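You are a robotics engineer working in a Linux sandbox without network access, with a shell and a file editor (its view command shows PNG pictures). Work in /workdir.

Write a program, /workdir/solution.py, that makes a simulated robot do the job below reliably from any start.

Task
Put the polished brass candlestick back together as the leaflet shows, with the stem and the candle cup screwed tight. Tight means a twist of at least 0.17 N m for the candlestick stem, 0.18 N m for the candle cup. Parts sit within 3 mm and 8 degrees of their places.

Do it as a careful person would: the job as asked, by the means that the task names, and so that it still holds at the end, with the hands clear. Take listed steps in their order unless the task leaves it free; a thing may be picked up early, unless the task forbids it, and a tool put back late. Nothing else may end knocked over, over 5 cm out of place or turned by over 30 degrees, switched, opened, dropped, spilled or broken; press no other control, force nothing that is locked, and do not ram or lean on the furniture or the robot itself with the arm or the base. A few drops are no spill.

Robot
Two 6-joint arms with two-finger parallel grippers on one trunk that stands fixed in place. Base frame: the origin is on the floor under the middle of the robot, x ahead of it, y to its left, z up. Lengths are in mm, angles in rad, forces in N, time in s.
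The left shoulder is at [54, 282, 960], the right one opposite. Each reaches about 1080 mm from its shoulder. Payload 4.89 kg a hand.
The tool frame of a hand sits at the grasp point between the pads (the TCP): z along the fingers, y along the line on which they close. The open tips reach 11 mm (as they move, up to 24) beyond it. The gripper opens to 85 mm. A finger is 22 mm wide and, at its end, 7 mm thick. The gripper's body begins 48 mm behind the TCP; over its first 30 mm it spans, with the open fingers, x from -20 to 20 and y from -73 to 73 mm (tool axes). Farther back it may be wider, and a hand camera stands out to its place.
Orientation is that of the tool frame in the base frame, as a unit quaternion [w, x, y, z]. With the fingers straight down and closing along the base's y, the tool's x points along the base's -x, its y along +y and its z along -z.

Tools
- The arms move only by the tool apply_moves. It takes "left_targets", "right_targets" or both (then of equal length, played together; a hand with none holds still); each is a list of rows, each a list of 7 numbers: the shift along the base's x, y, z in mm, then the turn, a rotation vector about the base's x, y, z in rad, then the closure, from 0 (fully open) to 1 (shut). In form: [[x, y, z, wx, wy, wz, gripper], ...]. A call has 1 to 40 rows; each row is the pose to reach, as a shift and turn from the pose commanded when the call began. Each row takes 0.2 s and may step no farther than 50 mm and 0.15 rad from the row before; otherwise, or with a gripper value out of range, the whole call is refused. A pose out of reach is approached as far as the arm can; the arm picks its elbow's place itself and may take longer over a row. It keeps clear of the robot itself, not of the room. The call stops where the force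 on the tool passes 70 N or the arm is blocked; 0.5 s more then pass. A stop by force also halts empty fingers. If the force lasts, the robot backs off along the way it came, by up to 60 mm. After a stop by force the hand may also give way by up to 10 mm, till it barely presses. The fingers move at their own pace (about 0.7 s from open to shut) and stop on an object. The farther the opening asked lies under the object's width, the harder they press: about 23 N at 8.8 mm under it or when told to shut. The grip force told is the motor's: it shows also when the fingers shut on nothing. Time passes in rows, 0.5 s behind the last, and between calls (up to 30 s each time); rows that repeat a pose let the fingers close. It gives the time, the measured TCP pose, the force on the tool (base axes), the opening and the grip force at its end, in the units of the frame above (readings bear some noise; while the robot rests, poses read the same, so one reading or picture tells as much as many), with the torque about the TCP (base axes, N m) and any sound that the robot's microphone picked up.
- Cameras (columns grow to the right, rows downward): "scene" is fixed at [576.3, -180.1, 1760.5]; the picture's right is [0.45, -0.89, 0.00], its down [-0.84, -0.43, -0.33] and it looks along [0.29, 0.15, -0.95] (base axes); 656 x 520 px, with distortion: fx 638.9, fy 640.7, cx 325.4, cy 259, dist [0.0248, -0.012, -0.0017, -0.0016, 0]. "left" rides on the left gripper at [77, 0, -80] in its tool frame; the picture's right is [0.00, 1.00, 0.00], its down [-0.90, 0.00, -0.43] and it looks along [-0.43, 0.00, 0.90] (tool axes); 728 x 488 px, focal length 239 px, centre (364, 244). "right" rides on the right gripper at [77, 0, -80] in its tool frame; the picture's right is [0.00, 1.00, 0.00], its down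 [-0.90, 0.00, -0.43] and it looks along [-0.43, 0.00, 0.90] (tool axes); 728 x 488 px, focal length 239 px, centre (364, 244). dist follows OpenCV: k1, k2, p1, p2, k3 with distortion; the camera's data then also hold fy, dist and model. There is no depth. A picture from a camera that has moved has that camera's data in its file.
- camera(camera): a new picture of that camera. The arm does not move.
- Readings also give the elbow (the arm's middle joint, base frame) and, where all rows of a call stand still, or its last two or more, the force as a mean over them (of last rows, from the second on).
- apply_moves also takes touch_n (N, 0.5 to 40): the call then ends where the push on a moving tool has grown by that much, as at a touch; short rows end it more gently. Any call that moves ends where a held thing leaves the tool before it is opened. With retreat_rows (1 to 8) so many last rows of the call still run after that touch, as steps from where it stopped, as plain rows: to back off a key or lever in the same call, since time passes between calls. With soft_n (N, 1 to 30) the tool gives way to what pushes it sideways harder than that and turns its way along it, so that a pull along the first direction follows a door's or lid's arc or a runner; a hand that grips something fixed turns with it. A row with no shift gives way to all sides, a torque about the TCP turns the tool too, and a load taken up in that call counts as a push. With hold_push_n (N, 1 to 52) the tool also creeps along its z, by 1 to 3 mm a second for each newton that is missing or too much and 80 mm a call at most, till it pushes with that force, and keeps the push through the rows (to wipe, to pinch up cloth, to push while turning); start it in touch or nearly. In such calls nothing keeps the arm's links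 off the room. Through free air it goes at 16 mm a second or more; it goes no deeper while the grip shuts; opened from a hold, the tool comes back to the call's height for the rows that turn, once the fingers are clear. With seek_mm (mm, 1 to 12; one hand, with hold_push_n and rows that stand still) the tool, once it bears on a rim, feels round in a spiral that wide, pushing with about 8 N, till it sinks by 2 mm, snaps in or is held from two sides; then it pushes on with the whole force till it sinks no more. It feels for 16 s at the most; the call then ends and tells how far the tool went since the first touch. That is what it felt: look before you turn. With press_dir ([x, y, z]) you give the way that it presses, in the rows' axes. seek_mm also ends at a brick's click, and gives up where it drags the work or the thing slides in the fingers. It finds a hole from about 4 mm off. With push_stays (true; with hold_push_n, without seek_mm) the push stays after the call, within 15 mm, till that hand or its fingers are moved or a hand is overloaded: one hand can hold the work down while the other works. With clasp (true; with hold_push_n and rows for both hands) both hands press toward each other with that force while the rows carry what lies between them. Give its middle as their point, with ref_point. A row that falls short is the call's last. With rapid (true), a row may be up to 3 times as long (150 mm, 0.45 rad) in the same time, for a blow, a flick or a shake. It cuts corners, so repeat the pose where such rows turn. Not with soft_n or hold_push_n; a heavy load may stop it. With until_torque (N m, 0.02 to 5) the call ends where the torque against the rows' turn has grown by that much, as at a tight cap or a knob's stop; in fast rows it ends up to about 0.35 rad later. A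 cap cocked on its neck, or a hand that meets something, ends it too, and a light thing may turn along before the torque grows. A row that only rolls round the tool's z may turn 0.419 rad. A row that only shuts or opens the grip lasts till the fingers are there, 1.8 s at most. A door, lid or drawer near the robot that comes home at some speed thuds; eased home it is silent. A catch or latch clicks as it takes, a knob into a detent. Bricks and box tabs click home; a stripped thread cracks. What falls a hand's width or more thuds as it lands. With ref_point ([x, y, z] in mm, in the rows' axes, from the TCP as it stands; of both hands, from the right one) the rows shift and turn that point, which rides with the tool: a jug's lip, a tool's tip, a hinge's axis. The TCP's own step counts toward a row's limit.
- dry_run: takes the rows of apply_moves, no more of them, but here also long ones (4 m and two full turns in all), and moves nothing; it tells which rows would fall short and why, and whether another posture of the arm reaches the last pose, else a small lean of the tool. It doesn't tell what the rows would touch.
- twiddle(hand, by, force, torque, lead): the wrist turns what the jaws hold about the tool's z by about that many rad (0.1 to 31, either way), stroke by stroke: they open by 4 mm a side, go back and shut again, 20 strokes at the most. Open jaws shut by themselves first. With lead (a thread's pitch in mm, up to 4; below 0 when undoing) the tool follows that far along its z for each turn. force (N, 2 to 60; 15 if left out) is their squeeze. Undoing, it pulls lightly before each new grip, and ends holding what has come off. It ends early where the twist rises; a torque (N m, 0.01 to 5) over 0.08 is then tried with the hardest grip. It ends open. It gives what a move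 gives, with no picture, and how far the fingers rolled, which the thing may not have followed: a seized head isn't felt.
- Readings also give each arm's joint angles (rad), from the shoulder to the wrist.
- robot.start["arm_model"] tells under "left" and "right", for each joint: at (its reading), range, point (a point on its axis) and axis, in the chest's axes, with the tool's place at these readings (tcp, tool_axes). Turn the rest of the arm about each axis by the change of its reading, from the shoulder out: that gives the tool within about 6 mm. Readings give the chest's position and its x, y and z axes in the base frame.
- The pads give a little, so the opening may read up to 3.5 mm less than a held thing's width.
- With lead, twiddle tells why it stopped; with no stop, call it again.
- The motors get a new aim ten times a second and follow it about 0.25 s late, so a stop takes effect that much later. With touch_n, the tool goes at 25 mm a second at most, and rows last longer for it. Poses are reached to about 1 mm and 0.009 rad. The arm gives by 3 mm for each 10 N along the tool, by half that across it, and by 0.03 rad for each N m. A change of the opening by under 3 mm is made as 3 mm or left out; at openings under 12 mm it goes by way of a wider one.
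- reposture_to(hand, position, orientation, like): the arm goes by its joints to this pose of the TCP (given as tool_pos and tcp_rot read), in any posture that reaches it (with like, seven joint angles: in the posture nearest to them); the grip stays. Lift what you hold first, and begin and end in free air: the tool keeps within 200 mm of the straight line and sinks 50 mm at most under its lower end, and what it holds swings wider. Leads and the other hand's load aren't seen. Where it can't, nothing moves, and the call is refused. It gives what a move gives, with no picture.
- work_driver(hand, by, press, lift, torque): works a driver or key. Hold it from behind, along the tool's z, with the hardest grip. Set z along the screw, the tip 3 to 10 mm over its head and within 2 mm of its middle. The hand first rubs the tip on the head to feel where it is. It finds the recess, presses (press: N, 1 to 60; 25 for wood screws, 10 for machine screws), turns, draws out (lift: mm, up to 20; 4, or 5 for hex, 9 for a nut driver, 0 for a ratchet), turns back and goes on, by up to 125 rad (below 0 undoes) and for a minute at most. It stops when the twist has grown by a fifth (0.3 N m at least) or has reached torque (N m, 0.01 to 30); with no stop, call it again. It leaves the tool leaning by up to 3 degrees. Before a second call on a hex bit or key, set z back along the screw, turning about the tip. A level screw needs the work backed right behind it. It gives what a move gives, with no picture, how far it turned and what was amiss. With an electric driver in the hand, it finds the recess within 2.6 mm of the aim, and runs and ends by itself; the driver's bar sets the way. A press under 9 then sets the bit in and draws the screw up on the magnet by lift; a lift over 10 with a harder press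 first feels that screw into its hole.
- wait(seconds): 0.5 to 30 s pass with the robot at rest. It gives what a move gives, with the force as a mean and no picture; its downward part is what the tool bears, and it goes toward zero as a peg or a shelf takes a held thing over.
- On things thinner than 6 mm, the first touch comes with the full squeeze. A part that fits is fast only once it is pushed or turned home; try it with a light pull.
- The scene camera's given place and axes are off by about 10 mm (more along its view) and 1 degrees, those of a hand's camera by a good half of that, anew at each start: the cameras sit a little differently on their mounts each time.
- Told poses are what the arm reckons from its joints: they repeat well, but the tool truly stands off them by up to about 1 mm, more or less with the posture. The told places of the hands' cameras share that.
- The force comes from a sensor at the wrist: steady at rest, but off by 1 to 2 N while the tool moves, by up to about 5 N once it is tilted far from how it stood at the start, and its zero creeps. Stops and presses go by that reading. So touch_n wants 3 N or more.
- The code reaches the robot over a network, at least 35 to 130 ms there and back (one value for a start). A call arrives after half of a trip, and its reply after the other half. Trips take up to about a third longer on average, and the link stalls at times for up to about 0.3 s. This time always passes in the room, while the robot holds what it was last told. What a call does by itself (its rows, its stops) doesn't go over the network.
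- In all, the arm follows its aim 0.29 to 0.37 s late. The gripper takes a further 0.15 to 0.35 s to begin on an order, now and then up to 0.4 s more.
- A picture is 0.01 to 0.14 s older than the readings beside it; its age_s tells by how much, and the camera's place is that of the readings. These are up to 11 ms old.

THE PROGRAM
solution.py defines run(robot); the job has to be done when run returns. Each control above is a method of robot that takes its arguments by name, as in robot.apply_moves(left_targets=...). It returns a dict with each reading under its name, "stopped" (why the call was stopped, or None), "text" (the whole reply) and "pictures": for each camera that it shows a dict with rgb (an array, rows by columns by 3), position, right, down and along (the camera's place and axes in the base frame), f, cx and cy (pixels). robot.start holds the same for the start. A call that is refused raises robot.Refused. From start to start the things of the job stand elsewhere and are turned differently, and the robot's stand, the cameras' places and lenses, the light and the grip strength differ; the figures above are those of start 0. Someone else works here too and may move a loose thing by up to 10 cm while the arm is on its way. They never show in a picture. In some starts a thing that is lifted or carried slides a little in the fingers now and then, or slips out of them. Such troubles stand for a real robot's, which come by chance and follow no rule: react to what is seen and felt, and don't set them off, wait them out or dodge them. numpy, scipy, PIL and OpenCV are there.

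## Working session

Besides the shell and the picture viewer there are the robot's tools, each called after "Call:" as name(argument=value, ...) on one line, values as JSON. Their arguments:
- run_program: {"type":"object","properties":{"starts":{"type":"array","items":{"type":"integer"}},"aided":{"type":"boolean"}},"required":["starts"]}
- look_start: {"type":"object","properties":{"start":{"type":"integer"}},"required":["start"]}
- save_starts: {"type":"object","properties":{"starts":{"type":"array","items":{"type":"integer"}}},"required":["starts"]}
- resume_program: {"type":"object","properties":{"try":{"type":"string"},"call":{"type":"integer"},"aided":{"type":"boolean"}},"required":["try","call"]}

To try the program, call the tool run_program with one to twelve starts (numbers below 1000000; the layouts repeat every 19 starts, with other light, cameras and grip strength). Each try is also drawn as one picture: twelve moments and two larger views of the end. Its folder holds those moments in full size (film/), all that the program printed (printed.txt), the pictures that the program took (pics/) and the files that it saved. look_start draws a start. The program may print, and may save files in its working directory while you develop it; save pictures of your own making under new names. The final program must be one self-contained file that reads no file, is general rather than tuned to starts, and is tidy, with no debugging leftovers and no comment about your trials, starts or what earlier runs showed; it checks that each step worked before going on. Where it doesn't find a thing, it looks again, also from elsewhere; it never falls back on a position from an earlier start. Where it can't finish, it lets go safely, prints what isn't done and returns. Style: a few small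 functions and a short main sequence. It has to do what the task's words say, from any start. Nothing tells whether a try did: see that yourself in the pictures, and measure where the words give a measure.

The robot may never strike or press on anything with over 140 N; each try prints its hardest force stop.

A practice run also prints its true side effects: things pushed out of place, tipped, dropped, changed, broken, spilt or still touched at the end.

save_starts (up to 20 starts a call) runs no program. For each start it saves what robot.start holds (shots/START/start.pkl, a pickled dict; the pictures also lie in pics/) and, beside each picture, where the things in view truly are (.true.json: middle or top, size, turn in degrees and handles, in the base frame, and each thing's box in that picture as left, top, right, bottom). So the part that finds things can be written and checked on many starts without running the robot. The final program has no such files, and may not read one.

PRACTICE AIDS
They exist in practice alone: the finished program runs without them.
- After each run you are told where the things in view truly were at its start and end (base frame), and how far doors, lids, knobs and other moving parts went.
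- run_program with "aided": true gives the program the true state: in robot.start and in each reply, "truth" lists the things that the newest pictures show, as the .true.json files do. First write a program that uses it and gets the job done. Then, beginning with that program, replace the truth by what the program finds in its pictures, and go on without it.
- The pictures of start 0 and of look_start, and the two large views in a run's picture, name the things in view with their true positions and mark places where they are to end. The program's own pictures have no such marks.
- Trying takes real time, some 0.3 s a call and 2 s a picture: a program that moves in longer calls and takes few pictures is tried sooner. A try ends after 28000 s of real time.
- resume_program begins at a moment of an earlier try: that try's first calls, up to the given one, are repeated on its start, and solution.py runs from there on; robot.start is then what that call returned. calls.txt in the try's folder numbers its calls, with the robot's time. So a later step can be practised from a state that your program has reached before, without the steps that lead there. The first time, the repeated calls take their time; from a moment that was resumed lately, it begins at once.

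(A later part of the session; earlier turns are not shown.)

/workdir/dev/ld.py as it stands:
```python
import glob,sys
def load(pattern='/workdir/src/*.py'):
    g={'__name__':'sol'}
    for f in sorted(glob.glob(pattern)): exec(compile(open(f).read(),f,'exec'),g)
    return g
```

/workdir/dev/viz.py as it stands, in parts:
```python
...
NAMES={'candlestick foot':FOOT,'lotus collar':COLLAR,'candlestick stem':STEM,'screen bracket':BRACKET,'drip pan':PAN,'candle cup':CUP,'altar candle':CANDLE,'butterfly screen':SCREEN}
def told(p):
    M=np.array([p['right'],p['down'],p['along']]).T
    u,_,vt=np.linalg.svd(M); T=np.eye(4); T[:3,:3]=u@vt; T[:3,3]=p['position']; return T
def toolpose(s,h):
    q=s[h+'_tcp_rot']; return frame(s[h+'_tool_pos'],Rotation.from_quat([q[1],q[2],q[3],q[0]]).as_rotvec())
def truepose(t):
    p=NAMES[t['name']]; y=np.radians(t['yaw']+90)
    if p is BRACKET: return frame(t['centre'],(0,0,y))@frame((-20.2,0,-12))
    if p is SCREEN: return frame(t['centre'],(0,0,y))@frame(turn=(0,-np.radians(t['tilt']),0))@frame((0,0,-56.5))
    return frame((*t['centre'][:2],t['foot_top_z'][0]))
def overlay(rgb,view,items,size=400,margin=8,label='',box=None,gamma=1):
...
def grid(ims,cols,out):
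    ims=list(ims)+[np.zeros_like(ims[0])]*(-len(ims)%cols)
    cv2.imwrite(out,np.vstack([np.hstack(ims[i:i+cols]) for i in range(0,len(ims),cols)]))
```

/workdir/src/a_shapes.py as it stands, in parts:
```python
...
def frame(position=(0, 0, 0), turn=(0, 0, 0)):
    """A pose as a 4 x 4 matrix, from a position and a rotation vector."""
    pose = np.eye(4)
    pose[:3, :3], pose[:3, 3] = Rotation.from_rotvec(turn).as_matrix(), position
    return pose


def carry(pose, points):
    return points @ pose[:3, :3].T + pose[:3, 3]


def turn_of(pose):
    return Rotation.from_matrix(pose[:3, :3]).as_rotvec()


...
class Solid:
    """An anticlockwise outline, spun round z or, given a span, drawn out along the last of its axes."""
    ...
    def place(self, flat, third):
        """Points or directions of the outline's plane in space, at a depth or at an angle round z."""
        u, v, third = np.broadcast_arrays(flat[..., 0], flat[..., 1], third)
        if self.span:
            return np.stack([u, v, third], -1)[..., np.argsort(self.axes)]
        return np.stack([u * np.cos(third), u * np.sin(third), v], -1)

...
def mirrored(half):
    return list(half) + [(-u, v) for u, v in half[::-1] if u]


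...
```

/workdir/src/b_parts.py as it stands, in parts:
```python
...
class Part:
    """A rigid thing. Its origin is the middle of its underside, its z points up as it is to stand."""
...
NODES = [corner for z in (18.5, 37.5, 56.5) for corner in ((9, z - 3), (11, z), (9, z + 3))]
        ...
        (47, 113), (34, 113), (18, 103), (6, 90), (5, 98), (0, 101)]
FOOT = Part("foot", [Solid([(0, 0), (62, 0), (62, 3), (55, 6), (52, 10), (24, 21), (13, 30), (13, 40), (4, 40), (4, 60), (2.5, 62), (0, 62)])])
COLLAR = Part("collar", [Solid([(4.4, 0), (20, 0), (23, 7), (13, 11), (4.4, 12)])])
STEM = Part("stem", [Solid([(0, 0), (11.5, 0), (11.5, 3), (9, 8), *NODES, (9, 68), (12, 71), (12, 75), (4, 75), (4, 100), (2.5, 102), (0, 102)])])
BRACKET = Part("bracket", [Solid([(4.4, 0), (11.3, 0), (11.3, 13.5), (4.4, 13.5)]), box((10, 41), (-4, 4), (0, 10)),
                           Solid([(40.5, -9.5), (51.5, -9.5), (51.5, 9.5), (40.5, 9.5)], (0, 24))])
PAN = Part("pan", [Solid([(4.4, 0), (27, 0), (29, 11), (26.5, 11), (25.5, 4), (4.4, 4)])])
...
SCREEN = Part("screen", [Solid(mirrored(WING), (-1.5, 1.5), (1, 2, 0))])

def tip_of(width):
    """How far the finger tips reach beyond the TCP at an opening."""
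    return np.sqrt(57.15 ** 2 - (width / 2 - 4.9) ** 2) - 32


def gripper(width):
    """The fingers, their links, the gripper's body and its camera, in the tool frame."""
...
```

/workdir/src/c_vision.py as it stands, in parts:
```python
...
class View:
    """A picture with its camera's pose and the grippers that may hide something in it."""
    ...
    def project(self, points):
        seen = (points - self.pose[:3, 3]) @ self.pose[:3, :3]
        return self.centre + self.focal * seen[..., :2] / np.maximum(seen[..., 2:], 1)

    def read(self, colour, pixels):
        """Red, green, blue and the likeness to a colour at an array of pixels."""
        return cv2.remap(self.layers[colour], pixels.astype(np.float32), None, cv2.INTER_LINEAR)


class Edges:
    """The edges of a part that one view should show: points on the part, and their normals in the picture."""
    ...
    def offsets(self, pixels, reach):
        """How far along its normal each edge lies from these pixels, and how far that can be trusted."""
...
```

View /workdir/tmp/a.png

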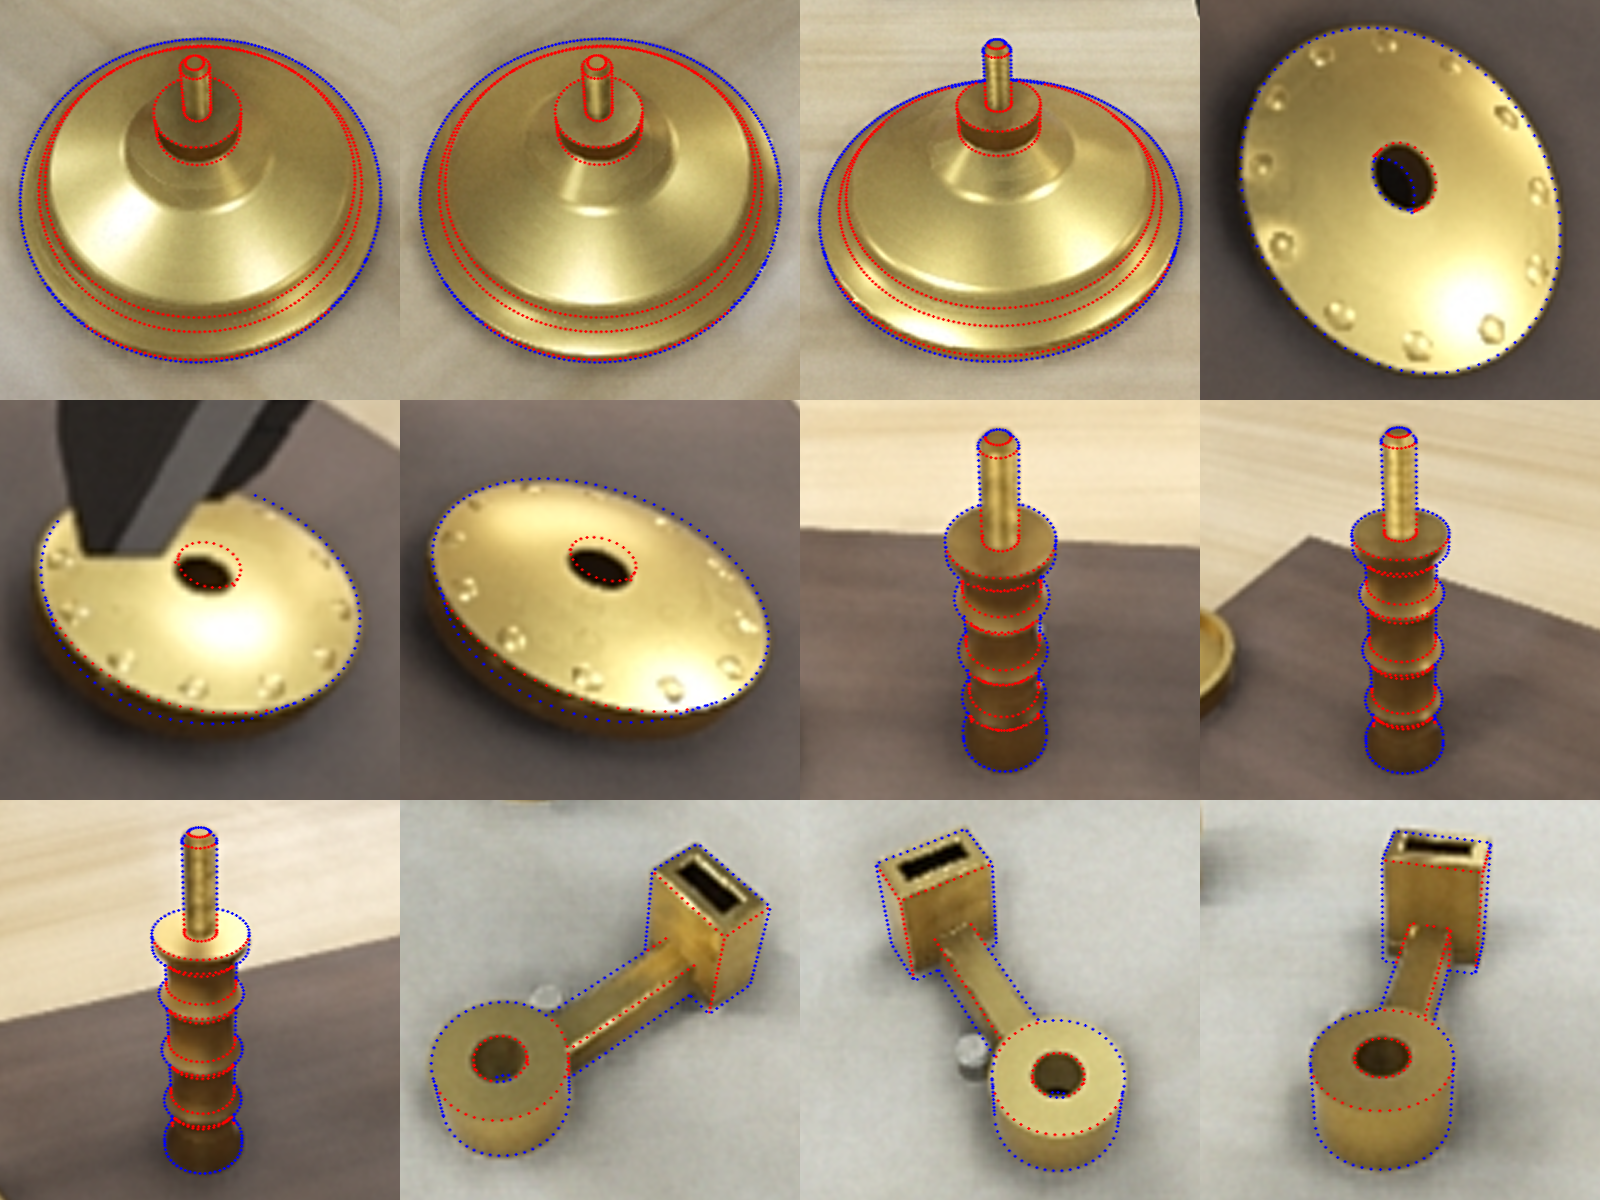

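View /workdir/tmp/b.png

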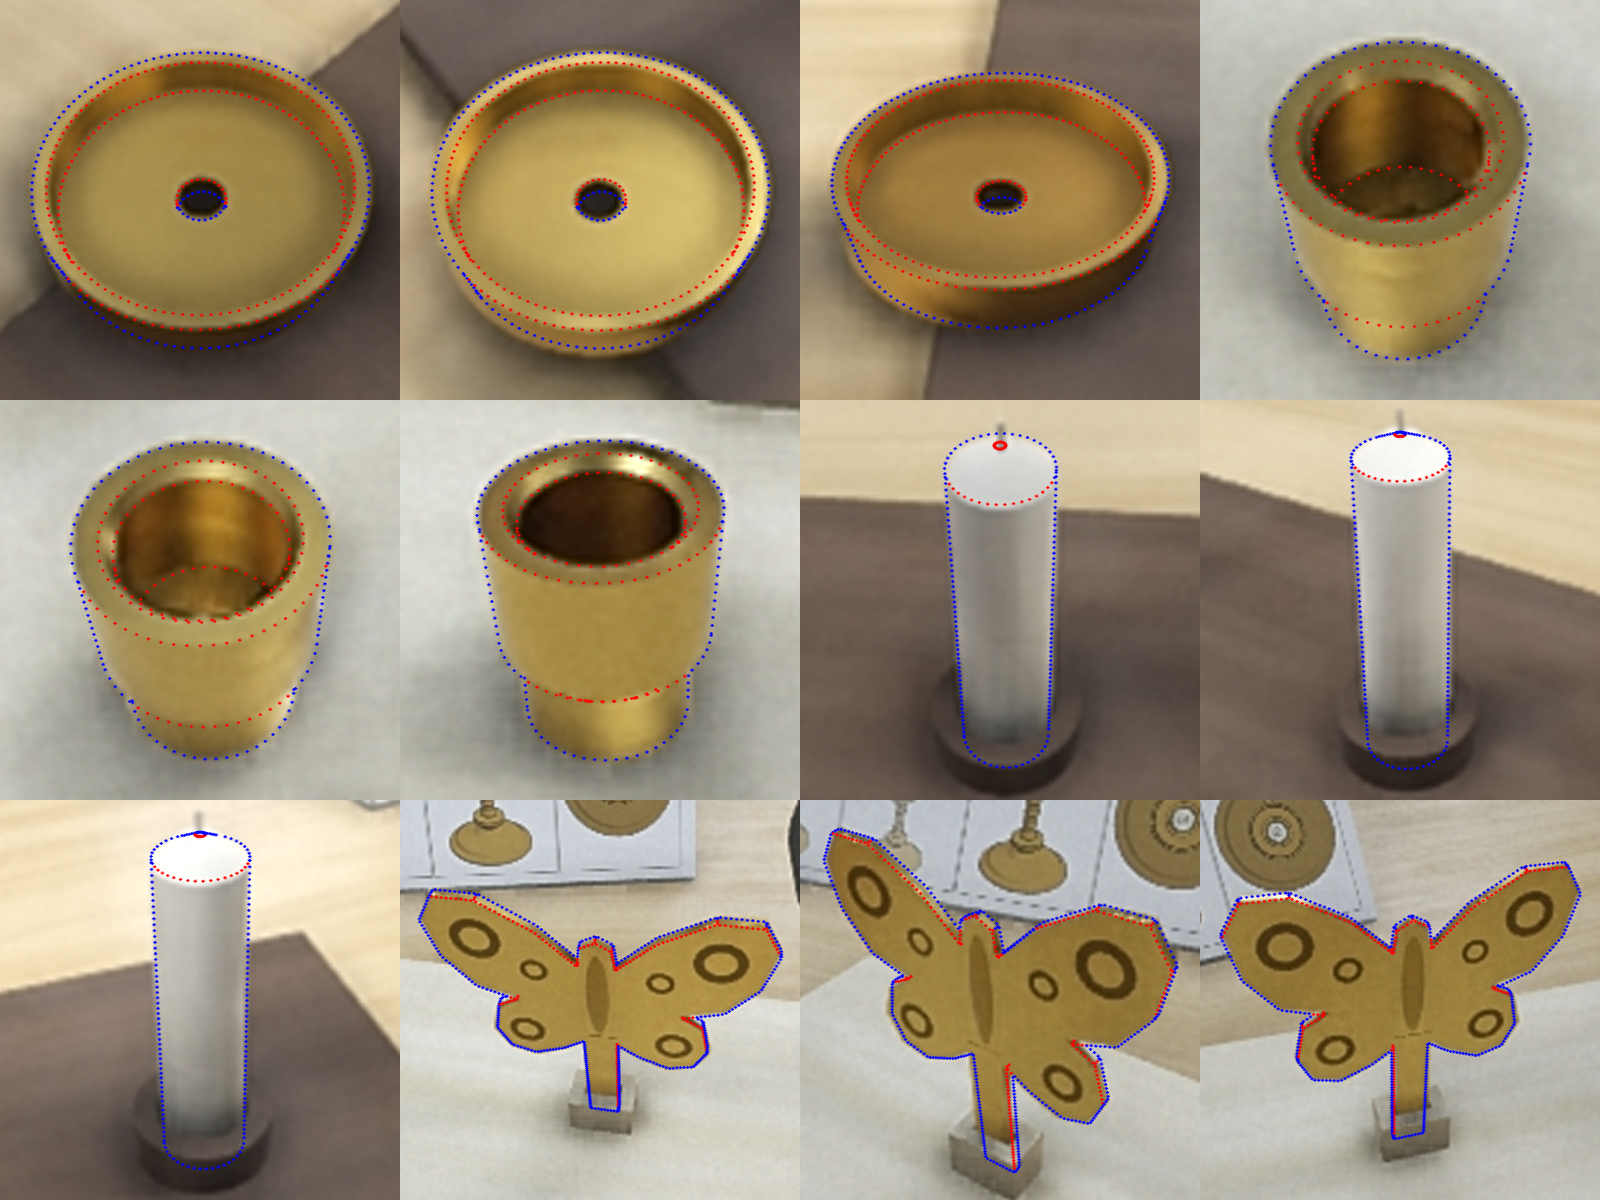

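```bash
cd /workdir; python - <<'E'
import re
s=open('src/b_parts.py').read()
s=s.replace("[(4.4, 0), (20, 0), (23, 7), (13, 11), (4.4, 12)]","[(4.4, 0), (20, 0), (23, 8.5), (14, 11.5), (4.4, 12)]")
s=s.replace("Solid([(40.5, -9.5), (51.5, -9.5), (51.5, 9.5), (40.5, 9.5)], (0, 24))]","box((40.5, 51.5), (-9.5, 9.5), (0, 24)), box((43.8, 48.2), (-6.5, 6.5), (20, 24))]")
s=s.replace("(62, 3), (55, 6), (52, 10), (24, 21)","(62, 3), (52, 9), (50, 12), (24, 21)")
open('src/b_parts.py','w').write(s)
E
cat > dev/bundle2.py <<'E'
from viz import *
import scipy.sparse as sp, scipy.sparse.linalg as spl
np.set_printoptions(suppress=True,linewidth=170)
L=pickle.load(open('/workdir/runs/004_start12/log.pkl','rb')); D=pickle.load(open('/workdir/dev/cal12.pkl','rb'))
G=gripper(85)
class P:  # parameter store
    def __init__(s): s.x=[];s.x0=[];s.s=[];s.i={}
    def add(s,k,v,sig):
        v=np.ravel(v).astype(float); s.i[k]=np.arange(len(s.x),len(s.x)+len(v)); s.x=np.r_[s.x,v]; s.x0=np.r_[s.x0,v]; s.s=np.r_[s.s,np.broadcast_to(np.ravel(sig),v.shape)]
    def __getitem__(s,k): return s.x[s.i[k]]
p=P()
for h in D: p.add(h,D[h],[5,5,5,.02,.02,.02]); p.add('off'+h,np.zeros(6),[.5,.5,.5,.001,.001,.001])
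for n,q in NAMES.items():
    for k,so in enumerate(q.solids):
        sig=np.full(so.outline.shape,1.0)
        if not so.span:
            sig[so.outline[:,0]==0,0]=1e-4; sig[so.outline[:,1]==0,1]=1e-4; sig[so.outline[:,1]==so.outline[:,1].max(),1]=.2
        p.add((n,k),so.outline,sig)
        if so.span: p.add((n,k,'s'),so.span,[1e-4 if so.span[0]==0 else .5,.5])
obs=[];T0={}
for i,l in enumerate(L):
    p.add(i,np.zeros(6),[.25,.25,.25,.0005,.0005,.0005])
    for t in l['truth']:
        if t['name'] not in NAMES: continue
        T=truepose(t); n=t['name']
        if norm(T[:3,3]-l['pic']['position'])>330: continue
        key=(n,'pose',round(t['centre'][0]/20),round(t['centre'][1]/20))
        if key not in p.i:
            q=NAMES[n]; T0[key]=T; p.add(key,np.zeros(6),[.3,.3,.1,1e-5,1e-5,1e-5] if q not in(BRACKET,SCREEN) else [.6,.6,.1,1e-5,1e-5,.01] if q is BRACKET else [2,2,.1,.02,.03,.01])
        obs.append((i,n,key))
V=[View(l['pic'],told(l['pic']),[(G[:5],toolpose(l['state'],l['cam']))]) for l in L]
def F(x): return frame(x[:3],x[3:])
def build(n):
    q=NAMES[n]
    return Part(q.name,[Solid(p[(n,k)].reshape(-1,2).round(3),tuple(p[(n,k,'s')]) if so.span else None,so.axes) for k,so in enumerate(q.solids)],q.colour)
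def vertex_jac(q,n,pts):
    # returns list of (param index array, dX array)
    best=np.full(len(pts),1e9); out=[np.zeros((len(pts),5),int),np.zeros((len(pts),5,3))]
    for k,so in enumerate(q.solids):
        u,v,w=pts[:,so.axes].T
        if not so.span: th=np.arctan2(v,u); u,v=np.hypot(u,v),w; w=th
        f=np.c_[u,v]; a=so.outline; b=np.roll(a,-1,0)
        s=np.clip(((f[:,None]-a)*(b-a)).sum(-1)/(((b-a)**2).sum(-1)+1e-9),0,1); d=norm(f[:,None]-a-s[...,None]*(b-a),axis=-1)
        j=d.argmin(1); r=np.arange(len(pts)); dd=d[r,j]; s=s[r,j]
        if so.span: dd=dd+np.maximum(0,np.maximum(so.span[0]-w,w-so.span[1]))
        m=dd<best; best[m]=dd[m]; ii=p.i[(n,k)].reshape(-1,2); j2=(j+1)%len(a)
        eu=so.place(np.array([1.,0]),0*w if so.span else w); ev=so.place(np.array([0,1.]),0*w if so.span else w)
        I=np.c_[ii[j],ii[j2],np.zeros(len(pts),int)]; X=np.stack([eu*(1-s)[:,None],ev*(1-s)[:,None],eu*s[:,None],ev*s[:,None],0*eu],1)
        if so.span:
            e=(abs(w-so.span[1])<1e-6); e0=abs(w-so.span[0])<1e-6
            I[:,4]=p.i[(n,k,'s')][e.astype(int)]; X[:,4]=so.place(np.zeros(2),1)*(e|e0)[:,None]
        out[0][m]=I[m]; out[1][m]=X[m]
    return out
for it,reach in enumerate([2,2,1.5,1.5,1,1,1,.7,.7,.7,.7,.7]):
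    Q={n:build(n) for n in NAMES}; H=np.diag(1/p.s**2); g=(p.x0-p.x)/p.s**2; rs=[]
    for i,n,key in obs:
        l=L[i];h=l['cam'];q=Q[n];v=V[i]; tc=told(l['pic']); m=frame((780,0,760))
        def cam(xh,xo,xi): return m@F(xo)@inv(m)@tc@F(xh)@F(xi)
        x=np.r_[p[h],p['off'+h],p[i],p[key]]
        def state(x): return cam(x[:6],x[6:12],x[12:18]),T0[key]@F(x[18:])
        v.pose,T=state(x)
        others=[(Q[n2].solids,T0[k2]@F(p[k2])) for i2,n2,k2 in obs if i2==i and n2!=n]
        e=Edges(q,T,v,others)
        if len(e.points)<30: continue
        uv=v.project(carry(T,e.points)); off,tr=e.offsets(uv,reach)
        J=np.zeros((len(uv),len(p.x))); idx=np.r_[p.i[h],p.i['off'+h],p.i[i],p.i[key]]
        I,X=vertex_jac(q,n,e.points)
        for c in range(5): np.add.at(J,(np.arange(len(uv)),I[:,c]),((v.project(carry(T,e.points+.01*X[:,c]))-uv)*e.normals).sum(1)/.01)
        for c in range(24):
            d=np.zeros(24); d[c]=1e-4; v.pose,T2=state(x+d); J[:,idx[c]]=((v.project(carry(T2,e.points))-uv)*e.normals).sum(1)/1e-4
        v.pose,T=state(x)
        nz=np.flatnonzero(abs(J).sum(0)); J=J[:,nz]; w=tr*.5
        H[np.ix_(nz,nz)]+=J.T*w@J; g[nz]+=J.T@(w*off); rs.append((np.sum(w*off**2),w.sum()))
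    p.x=p.x+np.linalg.solve(H,g)*1.3; rs=np.array(rs).sum(0); print(it,np.sqrt(rs[0]/rs[1]).round(3),rs[1].round())
S=np.sqrt(np.diag(inv(H)))
for h in D: print(h,p[h][:3].round(2),np.degrees(p[h][3:]).round(2),'+-',S[p.i[h]][:3].round(2),np.degrees(S[p.i[h]][3:]).round(2),'off',p['off'+h][:3].round(2),np.degrees(p['off'+h][3:]).round(2))
for k in T0: print(k,p[k][:3].round(2),np.degrees(p[k][3:]).round(2))
print('view offs',np.std([p[i] for i in range(len(L))],0).round(4))
for n,q in NAMES.items():
    for k,so in enumerate(q.solids): print(n,[tuple(float(x) for x in r) for r in p[(n,k)].reshape(-1,2).round(1)],p[(n,k,'s')].round(1) if so.span else '')
pickle.dump({h:p[h] for h in D},open('/workdir/dev/cal12b.pkl','wb'))
ims=[]
for n in NAMES:
    for i,n2,key in [o for o in obs if o[1]==n and L[o[0]]['tag']==n][-3:]: ims.append(overlay(L[i]['pic']['rgb'],V[i],[(Q[n],T0[key]@F(p[key]),())]))
grid(ims[:12],4,'/workdir/tmp/a.png'); grid(ims[12:],4,'/workdir/tmp/b.png')
E
cd dev; time python bundle2.py
```

```text
0 1.003 11854.0
1 0.497 17734.0
2 0.39 19468.0
3 0.372 20211.0
4 0.291 21509.0
5 0.283 21704.0
6 0.278 21608.0
7 0.228 21584.0
8 0.222 21260.0
9 0.217 20919.0
10 0.217 20830.0
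11 0.22 21944.0
left [-2.29  4.51 -7.06] [ 0.16 -0.06  0.66] +- [0.17 0.18 0.2 ] [0.03 0.03 0.03] off [0.32 0.48 0.51] [-0.02 -0.   -0.03]
right [-6.49  4.76 -1.89] [-0.11 -0.17  0.12] +- [0.16 0.21 0.2 ] [0.04 0.03 0.03] off [0.57 0.55 0.09] [ 0.01 -0.01  0.03]
('screen bracket', 'pose', 34, -19) [ 0.23 -0.08  0.02] [-0.    0.   -0.04]
('candle cup', 'pose', 36, -16) [-0.15 -0.1  -0.06] [0. 0. 0.]
('candlestick foot', 'pose', 41, -3) [ 0.16  0.3  -0.02] [ 0. -0.  0.]
('altar candle', 'pose', 40, 8) [-0.04 -0.28 -0.  ] [-0. -0.  0.]
('butterfly screen', 'pose', 40, -18) [-1.89 -0.48  0.05] [-0.04  1.47  0.09]
('lotus collar', 'pose', 35, 12) [-0.06 -0.12  0.02] [ 0. -0.  0.]
('candlestick stem', 'pose', 41, 13) [0.01 0.3  0.01] [0. 0. 0.]
('lotus collar', 'pose', 33, 8) [-0.21  0.24 -0.01] [ 0. -0. -0.]
('drip pan', 'pose', 40, 18) [-0.01 -0.68 -0.03] [-0.  0. -0.]
view offs [0.1009 0.0886 0.1107 0.0001 0.0001 0.0001]
candlestick foot [(0.0, 0.0), (61.8, -0.0), (61.5, 4.6), (53.3, 10.7), (50.5, 12.9), (23.9, 21.2), (12.8, 32.1), (13.1, 39.8), (3.7, 40.5), (3.7, 60.3), (2.9, 61.8), (0.0, 62.0)] 
lotus collar [(2.2, -0.0), (21.1, 0.0), (23.3, 8.8), (14.0, 11.5), (4.0, 12.0)] 
candlestick stem [(0.0, 0.0), (11.1, 0.0), (11.1, 2.7), (8.6, 8.3), (8.6, 15.3), (10.5, 19.2), (10.1, 18.8), (7.4, 35.4), (10.5, 37.3), (7.9, 40.7), (10.4, 55.2), (10.6, 55.5), (8.7, 59.1), (8.4, 71.6), (10.3, 73.0), (12.0, 74.7), (3.8, 75.4), (3.7, 100.5), (3.0, 101.8), (0.0, 102.0)] 
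screen bracket [(4.3, -0.0), (11.4, -0.0), (11.5, 13.6), (4.2, 13.8)] 
screen bracket [(10.0, -3.7), (40.4, -3.9), (40.6, 3.1), (10.0, 3.7)] [0.  8.7]
screen bracket [(40.8, -9.4), (47.6, -6.2), (49.9, 9.2), (40.9, 8.7)] [ 0.  23.3]
screen bracket [(43.8, -6.8), (48.2, -6.5), (48.3, 5.8), (43.9, 5.8)] [20.  23.6]
drip pan [(7.0, 0.0), (26.9, 0.0), (29.1, 10.9), (29.1, 10.8), (28.7, 1.6), (3.8, 4.2)] 
candle cup [(0.0, 0.0), (11.6, -0.0), (11.0, 10.9), (13.4, 13.0), (15.2, 33.8), (11.8, 34.2), (11.5, 32.0), (11.8, 12.2), (0.0, 14.0)] 
altar candle [(0.0, 0.0), (10.1, 0.0), (10.3, 80.2), (0.4, 84.9), (0.0, 85.0)] 
butterfly screen [(6.0, -0.3), (6.1, 51.1), (14.3, 45.2), (24.4, 40.6), (33.6, 43.5), (38.8, 53.2), (35.3, 66.0), (27.7, 70.8), (41.2, 74.9), (51.0, 87.6), (53.5, 102.2), (47.4, 112.0), (34.5, 111.2), (18.0, 102.6), (6.0, 90.7), (4.4, 97.4), (-0.1, 100.5), (-4.6, 97.5), (-6.1, 90.7), (-18.3, 102.7), (-34.3, 111.6), (-47.7, 111.9), (-53.0, 103.2), (-50.0, 86.8), (-40.9, 74.7), (-28.0, 71.1), (-36.0, 65.2), (-39.0, 53.5), (-33.6, 43.3), (-24.3, 40.4), (-14.5, 45.0), (-5.7, 51.2), (-6.1, -0.4)] [-0.3  0.1]
real	0m13.959s
user	0m23.062s
sys	0m1.197s
```

```bash
cd /workdir; python - <<'E'
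s=open('src/b_parts.py').read()
a=s.index('NODES ='); b=s.index('def tip_of')
s=s[:a]+'''NODES = [corner for z in (19, 37.3, 55.6) for corner in ((8.6, z - 3.5), (10.7, z), (8.6, z + 3.5))]
WING = [(6, 0), (6, 51.3), (14.4, 45.3), (24.4, 40.8), (33.6, 43.6), (39, 53.5), (35.6, 65.8), (27.8, 71.2), (41, 75), (50.5, 87.5),
        (53.2, 103), (47.5, 112.3), (34.4, 111.8), (18.2, 103), (6, 91), (4.5, 97.7), (0, 100.7)]
FOOT = Part("foot", [Solid([(0, 0), (62, 0), (62, 4.3), (53.3, 10.5), (50.5, 13), (24, 21), (13, 32), (13, 40), (3.8, 40), (3.8, 60.3),
                            (2.8, 62), (0, 62)])])
COLLAR = Part("collar", [Solid([(4.2, 0), (21, 0), (23.2, 8.8), (14, 11.5), (4.2, 12)])])
STEM = Part("stem", [Solid([(0, 0), (11.2, 0), (11.2, 2.7), (8.6, 8.3), *NODES, (8.6, 69), (12, 73), (12, 75), (3.8, 75), (3.8, 100.3),
                            (2.8, 102), (0, 102)])])
BRACKET = Part("bracket", [Solid([(4.2, 0), (11.5, 0), (11.5, 13.8), (4.2, 13.8)]), box((10, 41), (-3.8, 3.8), (0, 9)),
                           box((40.8, 51.2), (-9.3, 9.3), (0, 24)), box((43.9, 48.1), (-6.3, 6.3), (20, 24))])
PAN = Part("pan", [Solid([(4.2, 0), (28, 0), (29, 11), (26.5, 11), (26, 4), (4.2, 4)])])
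CUP = Part("cup", [Solid([(0, 0), (11.5, 0), (11.5, 10.5), (14, 13), (15.3, 34), (12.3, 34), (10.7, 32), (10.7, 14), (0, 14)])])
CANDLE = Part("candle", [Solid([(0, 0), (10, 0), (10, 80), (0, 85)])], colour="wax")
SCREEN = Part("screen", [Solid(mirrored(WING), (-1.5, 1.5), (1, 2, 0))])


'''+s[b:]
open('src/b_parts.py','w').write(s)
s=open('dev/bundle2.py').read()
s=s.replace("p.x=p.x+np.linalg.solve(H,g)*1.3;","Hd=H.copy(); vi=np.concatenate([p.i[k] for k in p.i if isinstance(k,tuple) and k[1]!='pose']); Hd[vi,vi]+=(1e6 if it<5 else 150); p.x=p.x+np.linalg.solve(Hd,g);")
s=s.replace("[2,2,1.5,1.5,1,1,1,.7,.7,.7,.7,.7]","[2,1.5,1,1,1,1,1,1,.7,.7,.7,.7,.7,.7]").replace("cal12.pkl","cal12b.pkl").replace("open('/workdir/dev/cal12b.pkl','wb')","open('/workdir/dev/cal12c.pkl','wb')")
open('dev/bundle2.py','w').write(s)
E
cd dev; time python bundle2.py
```

```text
0 0.851 13973.0
1 0.486 18164.0
2 0.359 19422.0
3 0.351 19640.0
4 0.348 19716.0
5 0.347 19738.0
6 0.303 20848.0
7 0.288 20997.0
8 0.229 21529.0
9 0.226 21629.0
10 0.224 21682.0
11 0.223 21747.0
12 0.222 21761.0
13 0.221 21784.0
left [-2.25  4.48 -7.05] [ 0.14 -0.07  0.65] +- [0.17 0.18 0.2 ] [0.03 0.03 0.03] off [0.3  0.48 0.45] [-0.02 -0.01 -0.02]
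right [-6.49  4.77 -1.94] [-0.11 -0.17  0.11] +- [0.16 0.21 0.2 ] [0.04 0.03 0.03] off [0.6  0.51 0.07] [-0.01 -0.01  0.02]
('screen bracket', 'pose', 34, -19) [ 0.2  -0.11  0.02] [ 0.  -0.  -0.5]
('candle cup', 'pose', 36, -16) [-0.19 -0.12 -0.02] [0. 0. 0.]
('candlestick foot', 'pose', 41, -3) [ 0.15  0.29 -0.02] [-0. -0.  0.]
('altar candle', 'pose', 40, 8) [-0.04 -0.29  0.02] [-0. -0.  0.]
('butterfly screen', 'pose', 40, -18) [-1.39 -0.49 -0.  ] [-0.04  0.99  0.1 ]
('lotus collar', 'pose', 35, 12) [-0.03 -0.18  0.02] [ 0. -0.  0.]
('candlestick stem', 'pose', 41, 13) [-0.    0.33  0.02] [ 0. -0. -0.]
('lotus collar', 'pose', 33, 8) [-0.22  0.22 -0.03] [ 0. -0. -0.]
('drip pan', 'pose', 40, 18) [-0.   -0.57 -0.02] [-0.  0. -0.]
view offs [0.1005 0.087  0.1051 0.0001 0.0001 0.0001]
candlestick foot [(0.0, 0.0), (61.8, -0.0), (61.5, 4.5), (53.4, 10.7), (50.5, 13.0), (24.0, 21.0), (12.9, 32.2), (13.1, 39.8), (3.6, 40.2), (3.7, 60.3), (2.9, 61.8), (0.0, 62.0)] 
lotus collar [(4.4, 0.0), (21.1, 0.0), (23.3, 8.7), (14.0, 11.5), (4.0, 12.0)] 
candlestick stem [(0.0, 0.0), (11.1, -0.0), (11.1, 2.6), (8.6, 8.3), (8.4, 15.8), (10.5, 19.1), (8.7, 22.5), (8.4, 34.1), (10.5, 37.2), (8.7, 40.8), (8.3, 52.4), (10.6, 55.4), (8.6, 59.3), (8.6, 69.0), (11.7, 72.9), (12.0, 74.6), (3.8, 75.2), (3.8, 100.3), (3.0, 101.7), (0.0, 102.0)] 
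screen bracket [(4.3, -0.0), (11.3, -0.0), (11.5, 13.7), (4.2, 14.0)] 
screen bracket [(10.0, -3.6), (41.0, -3.6), (41.0, 3.5), (10.0, 3.7)] [0.  8.7]
screen bracket [(40.9, -9.1), (51.0, -9.0), (51.1, 9.2), (40.8, 9.1)] [ 0.  23.7]
screen bracket [(43.8, -6.3), (48.1, -6.2), (48.2, 6.2), (43.8, 6.2)] [20.  23.8]
drip pan [(4.6, 0.0), (27.3, 0.0), (29.1, 10.5), (26.3, 10.9), (26.2, 3.8), (3.9, 4.1)] 
candle cup [(0.0, 0.0), (11.6, -0.0), (11.2, 10.6), (13.4, 13.1), (15.2, 33.9), (11.8, 34.2), (11.2, 31.9), (10.8, 13.9), (0.0, 14.0)] 
altar candle [(0.0, 0.0), (10.2, 0.0), (10.3, 80.1), (-0.0, 85.0)] 
butterfly screen [(6.0, -0.0), (6.0, 51.4), (14.5, 45.4), (24.4, 40.9), (33.6, 43.7), (38.8, 53.5), (35.4, 65.7), (27.7, 71.3), (40.9, 75.2), (50.4, 87.6), (53.0, 103.0), (47.5, 112.3), (34.4, 111.8), (18.3, 102.8), (6.1, 90.9), (4.4, 97.6), (0.0, 100.6), (-4.5, 97.7), (-6.1, 90.8), (-18.4, 102.8), (-34.4, 111.9), (-47.6, 112.3), (-53.0, 103.2), (-50.1, 87.5), (-40.9, 75.2), (-27.6, 71.3), (-35.5, 65.6), (-38.9, 53.6), (-33.6, 43.6), (-24.3, 40.7), (-14.4, 45.4), (-5.8, 51.4), (-6.0, -0.0)] [-0.5  0.5]
real	0m16.255s
user	0m26.925s
sys	0m1.080s
```

View /workdir/tmp/a.png

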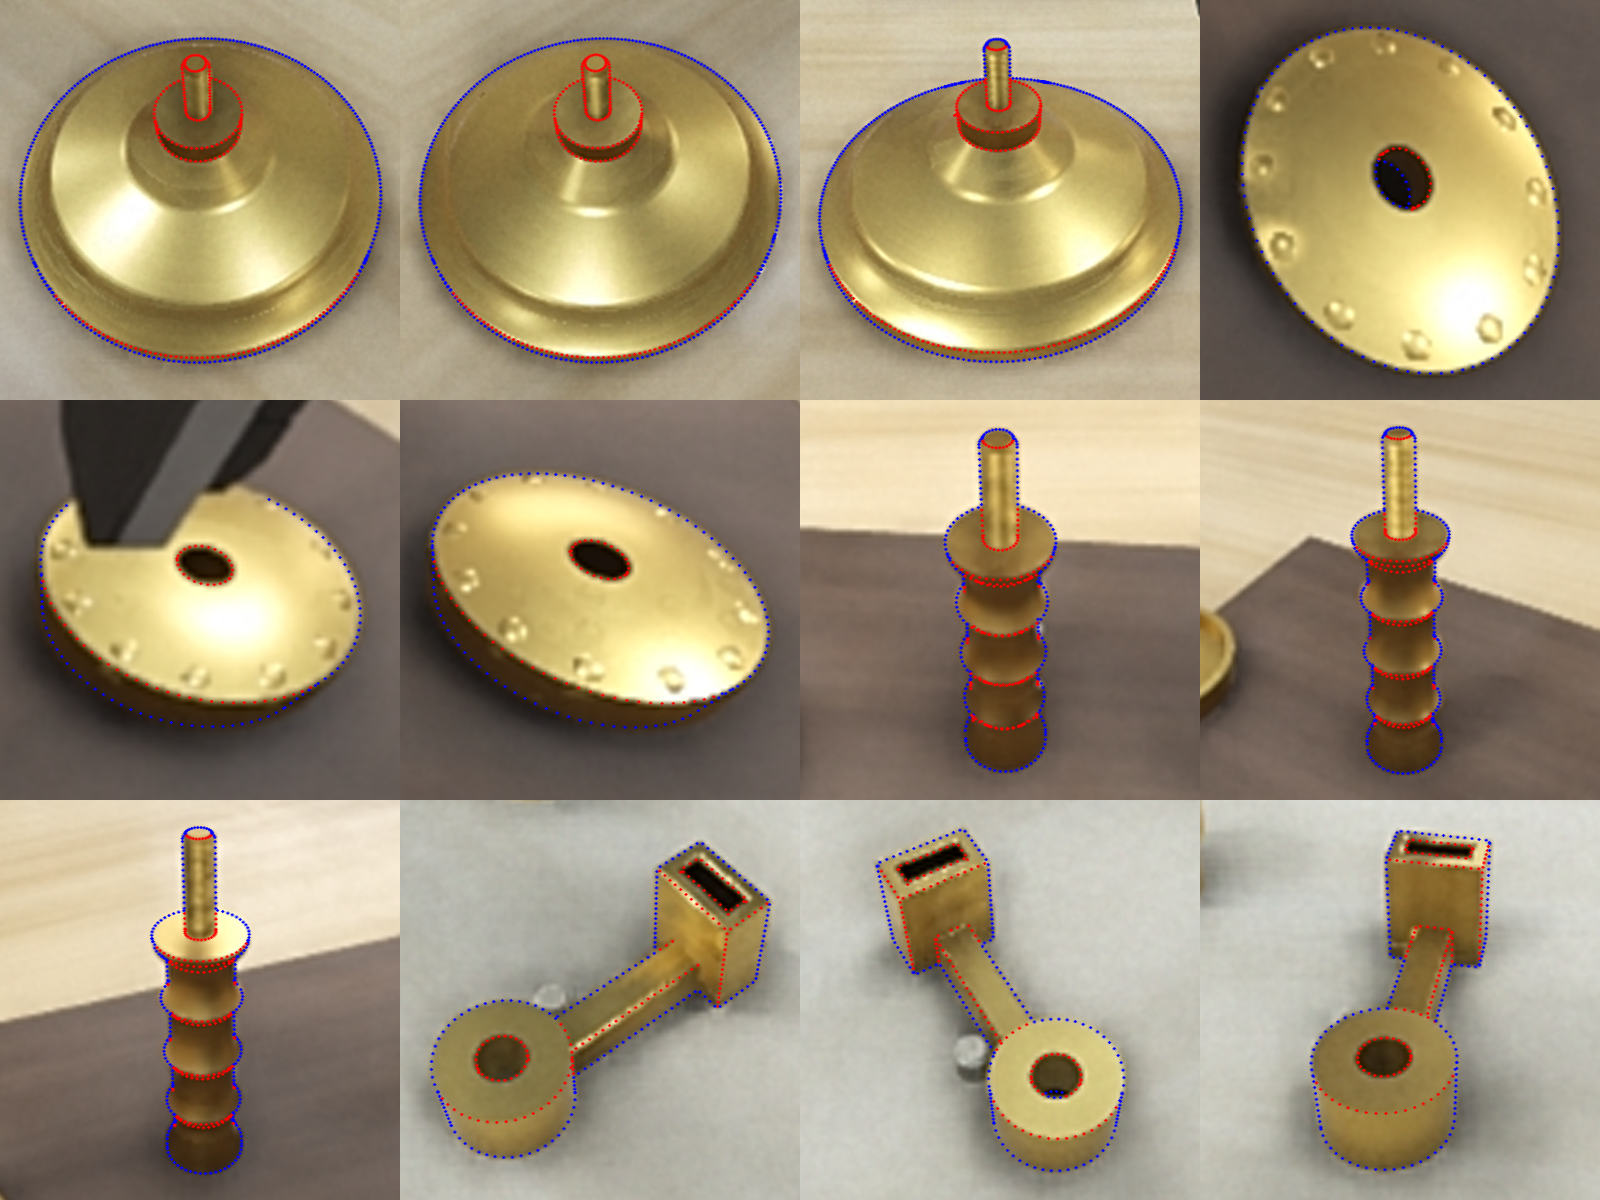

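```bash
cd /workdir; python - <<'E'
s=open('src/b_parts.py').read()
s=s.replace("(62, 0), (62, 4.3), (53.3, 10.5), (50.5, 13), (24, 21), (13, 32), (13, 40), (3.8, 40), (3.8, 60.3)","(61.8, 0), (61.6, 4.5), (53.3, 10.6), (50.5, 13), (24, 21), (13, 32), (13, 40), (3.7, 40), (3.7, 60.3)")
s=s.replace("[(4.2, 0), (21, 0), (23.2, 8.8), (14, 11.5), (4.2, 12)]","[(4.1, 0), (21, 0), (23.2, 8.7), (14, 11.5), (4.1, 12)]")
s=s.replace("(19, 37.3, 55.6) for corner in ((8.6, z - 3.5), (10.7, z), (8.6, z + 3.5))","(19.1, 37.3, 55.5) for corner in ((8.5, z - 3.3), (10.6, z), (8.6, z + 3.5))")
s=s.replace("(-3.8, 3.8), (0, 9)","(-3.7, 3.7), (0, 8.8)").replace("(-9.3, 9.3)","(-9.2, 9.2)")
s=s.replace("[(4.2, 0), (28, 0), (29, 11), (26.5, 11), (26, 4), (4.2, 4)]","[(4, 0), (27.4, 0), (29.1, 10.8), (26.3, 11), (26.1, 4), (4, 4)]")
s=s.replace("(11.5, 10.5), (14, 13), (15.3, 34), (12.3, 34), (10.7, 32), (10.7, 14)","(11.3, 10.6), (13.5, 13), (15.3, 34), (12, 34), (10.9, 32), (10.8, 14)")
s=s.replace("(10, 0), (10, 80)","(10.1, 0), (10.1, 80)")
open('src/b_parts.py','w').write(s)
E
cat > dev/grip.py <<'E'
from viz import *
np.set_printoptions(suppress=True,linewidth=170)
L=pickle.load(open('/workdir/runs/004_start12/log.pkl','rb')); D=pickle.load(open('/workdir/dev/cal12c.pkl','rb'))
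def F(x): return frame(x[:3],x[3:])
Ms=[inv(toolpose(l['state'],l['cam']))@told(l['pic']) for l in L]
for h in D:
    m=[M for M,l in zip(Ms,L) if l['cam']==h]; print(h,np.mean([M[:3,3] for M in m],0).round(2),np.mean([M[:3,:3] for M in m],0).round(4).tolist())
S=[pickle.load(open(f'/workdir/shots/{i}/start.pkl','rb')) for i in range(19)]
print(np.mean([(inv(toolpose(s,h))@told(s['pictures'][h])) for s in S for h in D],0).round(4),np.std([(inv(toolpose(s,h))@told(s['pictures'][h])) for s in S for h in D],0).round(4))
print([s[h+'_grip_width'] for s in S for h in D])
E
cd dev; python grip.py
```

```text
left [ 77.46  -0.77 -79.32] [[0.0005, -0.9028, -0.4301], [1.0, 0.0004, 0.0003], [-0.0001, -0.4301, 0.9028]]
right [ 77.34  -0.24 -80.32] [[0.0005, -0.903, -0.4297], [1.0, 0.0004, 0.0004], [-0.0002, -0.4297, 0.903]]
[[  0.0001  -0.9026  -0.4305  77.0133]
 [  1.       0.0001   0.0001  -0.2082]
 [ -0.0001  -0.4305   0.9026 -79.7209]
 [  0.       0.       0.       1.    ]] [[0.0009 0.0004 0.0008 0.5759]
 [0.     0.001  0.0007 0.4745]
 [0.0007 0.0008 0.0004 0.5728]
 [0.     0.     0.     0.    ]]
[85.3, 85.3, 85.0, 85.0, 85.2, 85.2, 85.2, 85.2, 85.2, 85.2, 85.1, 85.1, 85.3, 85.3, 85.3, 85.3, 85.2, 85.2, 85.3, 85.3, 85.1, 85.1, 85.2, 85.2, 85.1, 85.1, 85.2, 85.2, 85.3, 85.3, 85.2, 85.2, 85.3, 85.3, 85.2, 85.2, 85.1, 85.1]
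```

```bash
cd /workdir/dev; cat >> grip.py <<'E'
for r in ['004_start12','008_start13']:
  L=pickle.load(open(f'/workdir/runs/{r}/log.pkl','rb'))
  for l in L[::2]:
    T=toolpose(l['state'],l['cam']); M=inv(T)@told(l['pic']); d=told(l['pic'])[:3,3]-carry(T,np.array([77,0,-80]))
    print(l['cam'][0],T[:3,3],M[:3,3].round(2),'base',d.round(2),np.degrees(turn_of(told(l['pic'])@inv(T@np.array([[0,-.9026,-.4305,77],[1,0,0,0],[0,-.4305,.9026,-80],[0,0,0,1]])))).round(2))
E
python grip.py | tail -37
```

```text
[85.3, 85.3, 85.0, 85.0, 85.2, 85.2, 85.2, 85.2, 85.2, 85.2, 85.1, 85.1, 85.3, 85.3, 85.3, 85.3, 85.2, 85.2, 85.3, 85.3, 85.1, 85.1, 85.2, 85.2, 85.1, 85.1, 85.2, 85.2, 85.3, 85.3, 85.2, 85.2, 85.3, 85.3, 85.2, 85.2, 85.1, 85.1]
r [ 653.1 -348.2  962.5] [ 77.66  -0.4  -80.34] base [-0.66 -0.4   0.35] [ 0.02 -0.04  0.01]
r [ 724.1 -336.1  971.5] [ 77.55   0.15 -79.81] base [-0.43 -0.43  0.01] [ 0.   -0.02 -0.03]
r [ 532.4 -348.5  976.6] [ 77.15   0.06 -80.61] base [-0.35  0.06  0.52] [ 0.05  0.09 -0.01]
r [ 724.8 -360.1  972. ] [ 77.26  -0.66 -80.24] base [-0.65 -0.19  0.31] [-0.06  0.01  0.09]
r [825.  -87.8 856. ] [ 77.39  -0.3  -80.49] base [-0.21 -0.3   0.59] [0.04 0.13 0.05]
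r [799.6 -76.6 852.1] [ 77.53   0.11 -80.56] base [-0.54 -0.31  0.46] [ 0.03  0.02 -0.04]
r [775.7 -67.  845.8] [ 77.29  -0.13 -80.33] base [-0.4  -0.13  0.17] [-0.07  0.05  0.06]
r [ 672.9 -388.2  824. ] [ 77.34   0.09 -80.3 ] base [-0.35 -0.18  0.23] [0.05 0.09 0.07]
r [ 654.8 -385.8  821.8] [ 77.17  -0.15 -80.48] base [-0.36 -0.15  0.36] [-0.02  0.07  0.  ]
r [ 729.  -325.6  829.6] [ 77.44  -0.38 -80.16] base [-0.44 -0.39  0.15] [0.01 0.04 0.08]
r [ 718.9 -323.7  829.5] [ 77.05  -0.8  -80.45] base [-0.62 -0.53  0.43] [ 0.13 -0.    0.  ]
r [ 794.8 -357.3  914.3] [ 77.6    0.02 -80.4 ] base [-0.6   0.02  0.4 ] [-0.05  0.01 -0.01]
r [ 751.  -381.8  895.9] [ 77.32   0.26 -80.53] base [-0.6   0.01  0.3 ] [-0.01  0.08  0.05]
l [659.4 230.1 962.7] [ 77.4  -1.1 -79.1] base [-0.4 -1.1 -0.9] [-0.03  0.02  0.06]
l [731.4 241.5 972. ] [ 77.36  -0.13 -78.91] base [-0.24 -0.68 -0.9 ] [0.03 0.05 0.06]
l [539.7 229.4 975.3] [ 77.81  -0.43 -79.37] base [-0.55 -0.43 -0.87] [-0.08  0.05 -0.03]
l [731.8 218.2 971.6] [ 76.56  -0.88 -79.48] base [-0.65 -0.64 -0.64] [-0.04  0.06  0.05]
l [721.1 250.  811.5] [ 77.1   -1.27 -79.17] base [-0.37 -1.27 -0.75] [ 0.08 -0.03  0.06]
l [689.4 247.5 818.9] [ 77.72  -0.01 -79.41] base [-0.46 -0.4  -0.71] [-0.01  0.03  0.02]
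l [671.3 250.1 816.3] [ 77.74  -0.82 -79.2 ] base [-0.33 -0.82 -1.04] [-0.01 -0.02 -0.04]
l [816.3 353.1 817.9] [ 77.56  -0.74 -78.85] base [-0.56 -0.74 -1.15] [0.01 0.06 0.01]
l [805.7 355.4 818.1] [ 76.84  -1.28 -79.39] base [-0.62 -1.15 -0.58] [-0.03  0.06  0.04]
l [808.1 263.6 909.3] [ 77.36  -0.53 -79.35] base [-0.36 -0.53 -0.65] [-0.05  0.05  0.06]
l [765.1 239.8 891.1] [ 77.85  -0.86 -79.75] base [-0.19 -1.04 -0.64] [-0.   -0.01  0.07]
l [798.7 155.2 900.7] [ 77.3   -0.74 -79.4 ] base [-0.3  -0.73 -0.6 ] [-0.01  0.05  0.01]
l [755.7 129.7 882. ] [ 78.04  -0.15 -79.84] base [-0.68 -0.48 -0.66] [-0.04 -0.01 -0.07]
l [743.5 -35.1 976.7] [ 76.33   0.2  -79.21] base [ 0.69 -0.05 -0.79] [0.09 0.06 0.04]
r [ 618.  -301.4  919.8] [ 76.31  -0.29 -80.26] base [ 0.74 -0.13  0.26] [-0.01 -0.01  0.  ]
l [744.1  94.7 960.4] [ 77.17   1.03 -79.55] base [ 1.03 -0.12 -0.48] [ 0.08 -0.03  0.11]
r [744.1 -35.1 994. ] [ 76.22  -0.09 -80.3 ] base [ 0.78 -0.09  0.29] [-0.04 -0.01  0.07]
l [612.5 347.9 930.2] [ 76.02  -0.06 -79.1 ] base [ 0.98 -0.06 -0.91] [ 0.03 -0.05  0.07]
r [ 744.3 -164.9  960.1] [ 77.22  -0.32 -80.18] base [ 0.33 -0.28  0.02] [ 0.04 -0.06  0.02]
l [ 743.9  -35.1 1002. ] [ 76.16  -0.14 -79.25] base [ 0.84 -0.14 -0.75] [ 0.05 -0.07  0.08]
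r [ 702.6 -357.1  930.3] [ 76.26  -0.25 -79.95] base [ 0.74 -0.25 -0.05] [-0.02 -0.1   0.05]
l [743.9  95.1 959.4] [ 77.28   1.06 -79.68] base [ 1.06  0.05 -0.42] [-0.   -0.02  0.03]
r [743.9 -35.  925.6] [ 77.12   0.65 -80.14] base [ 0.58 -0.32  0.15] [-0.05 -0.03  0.08]
```

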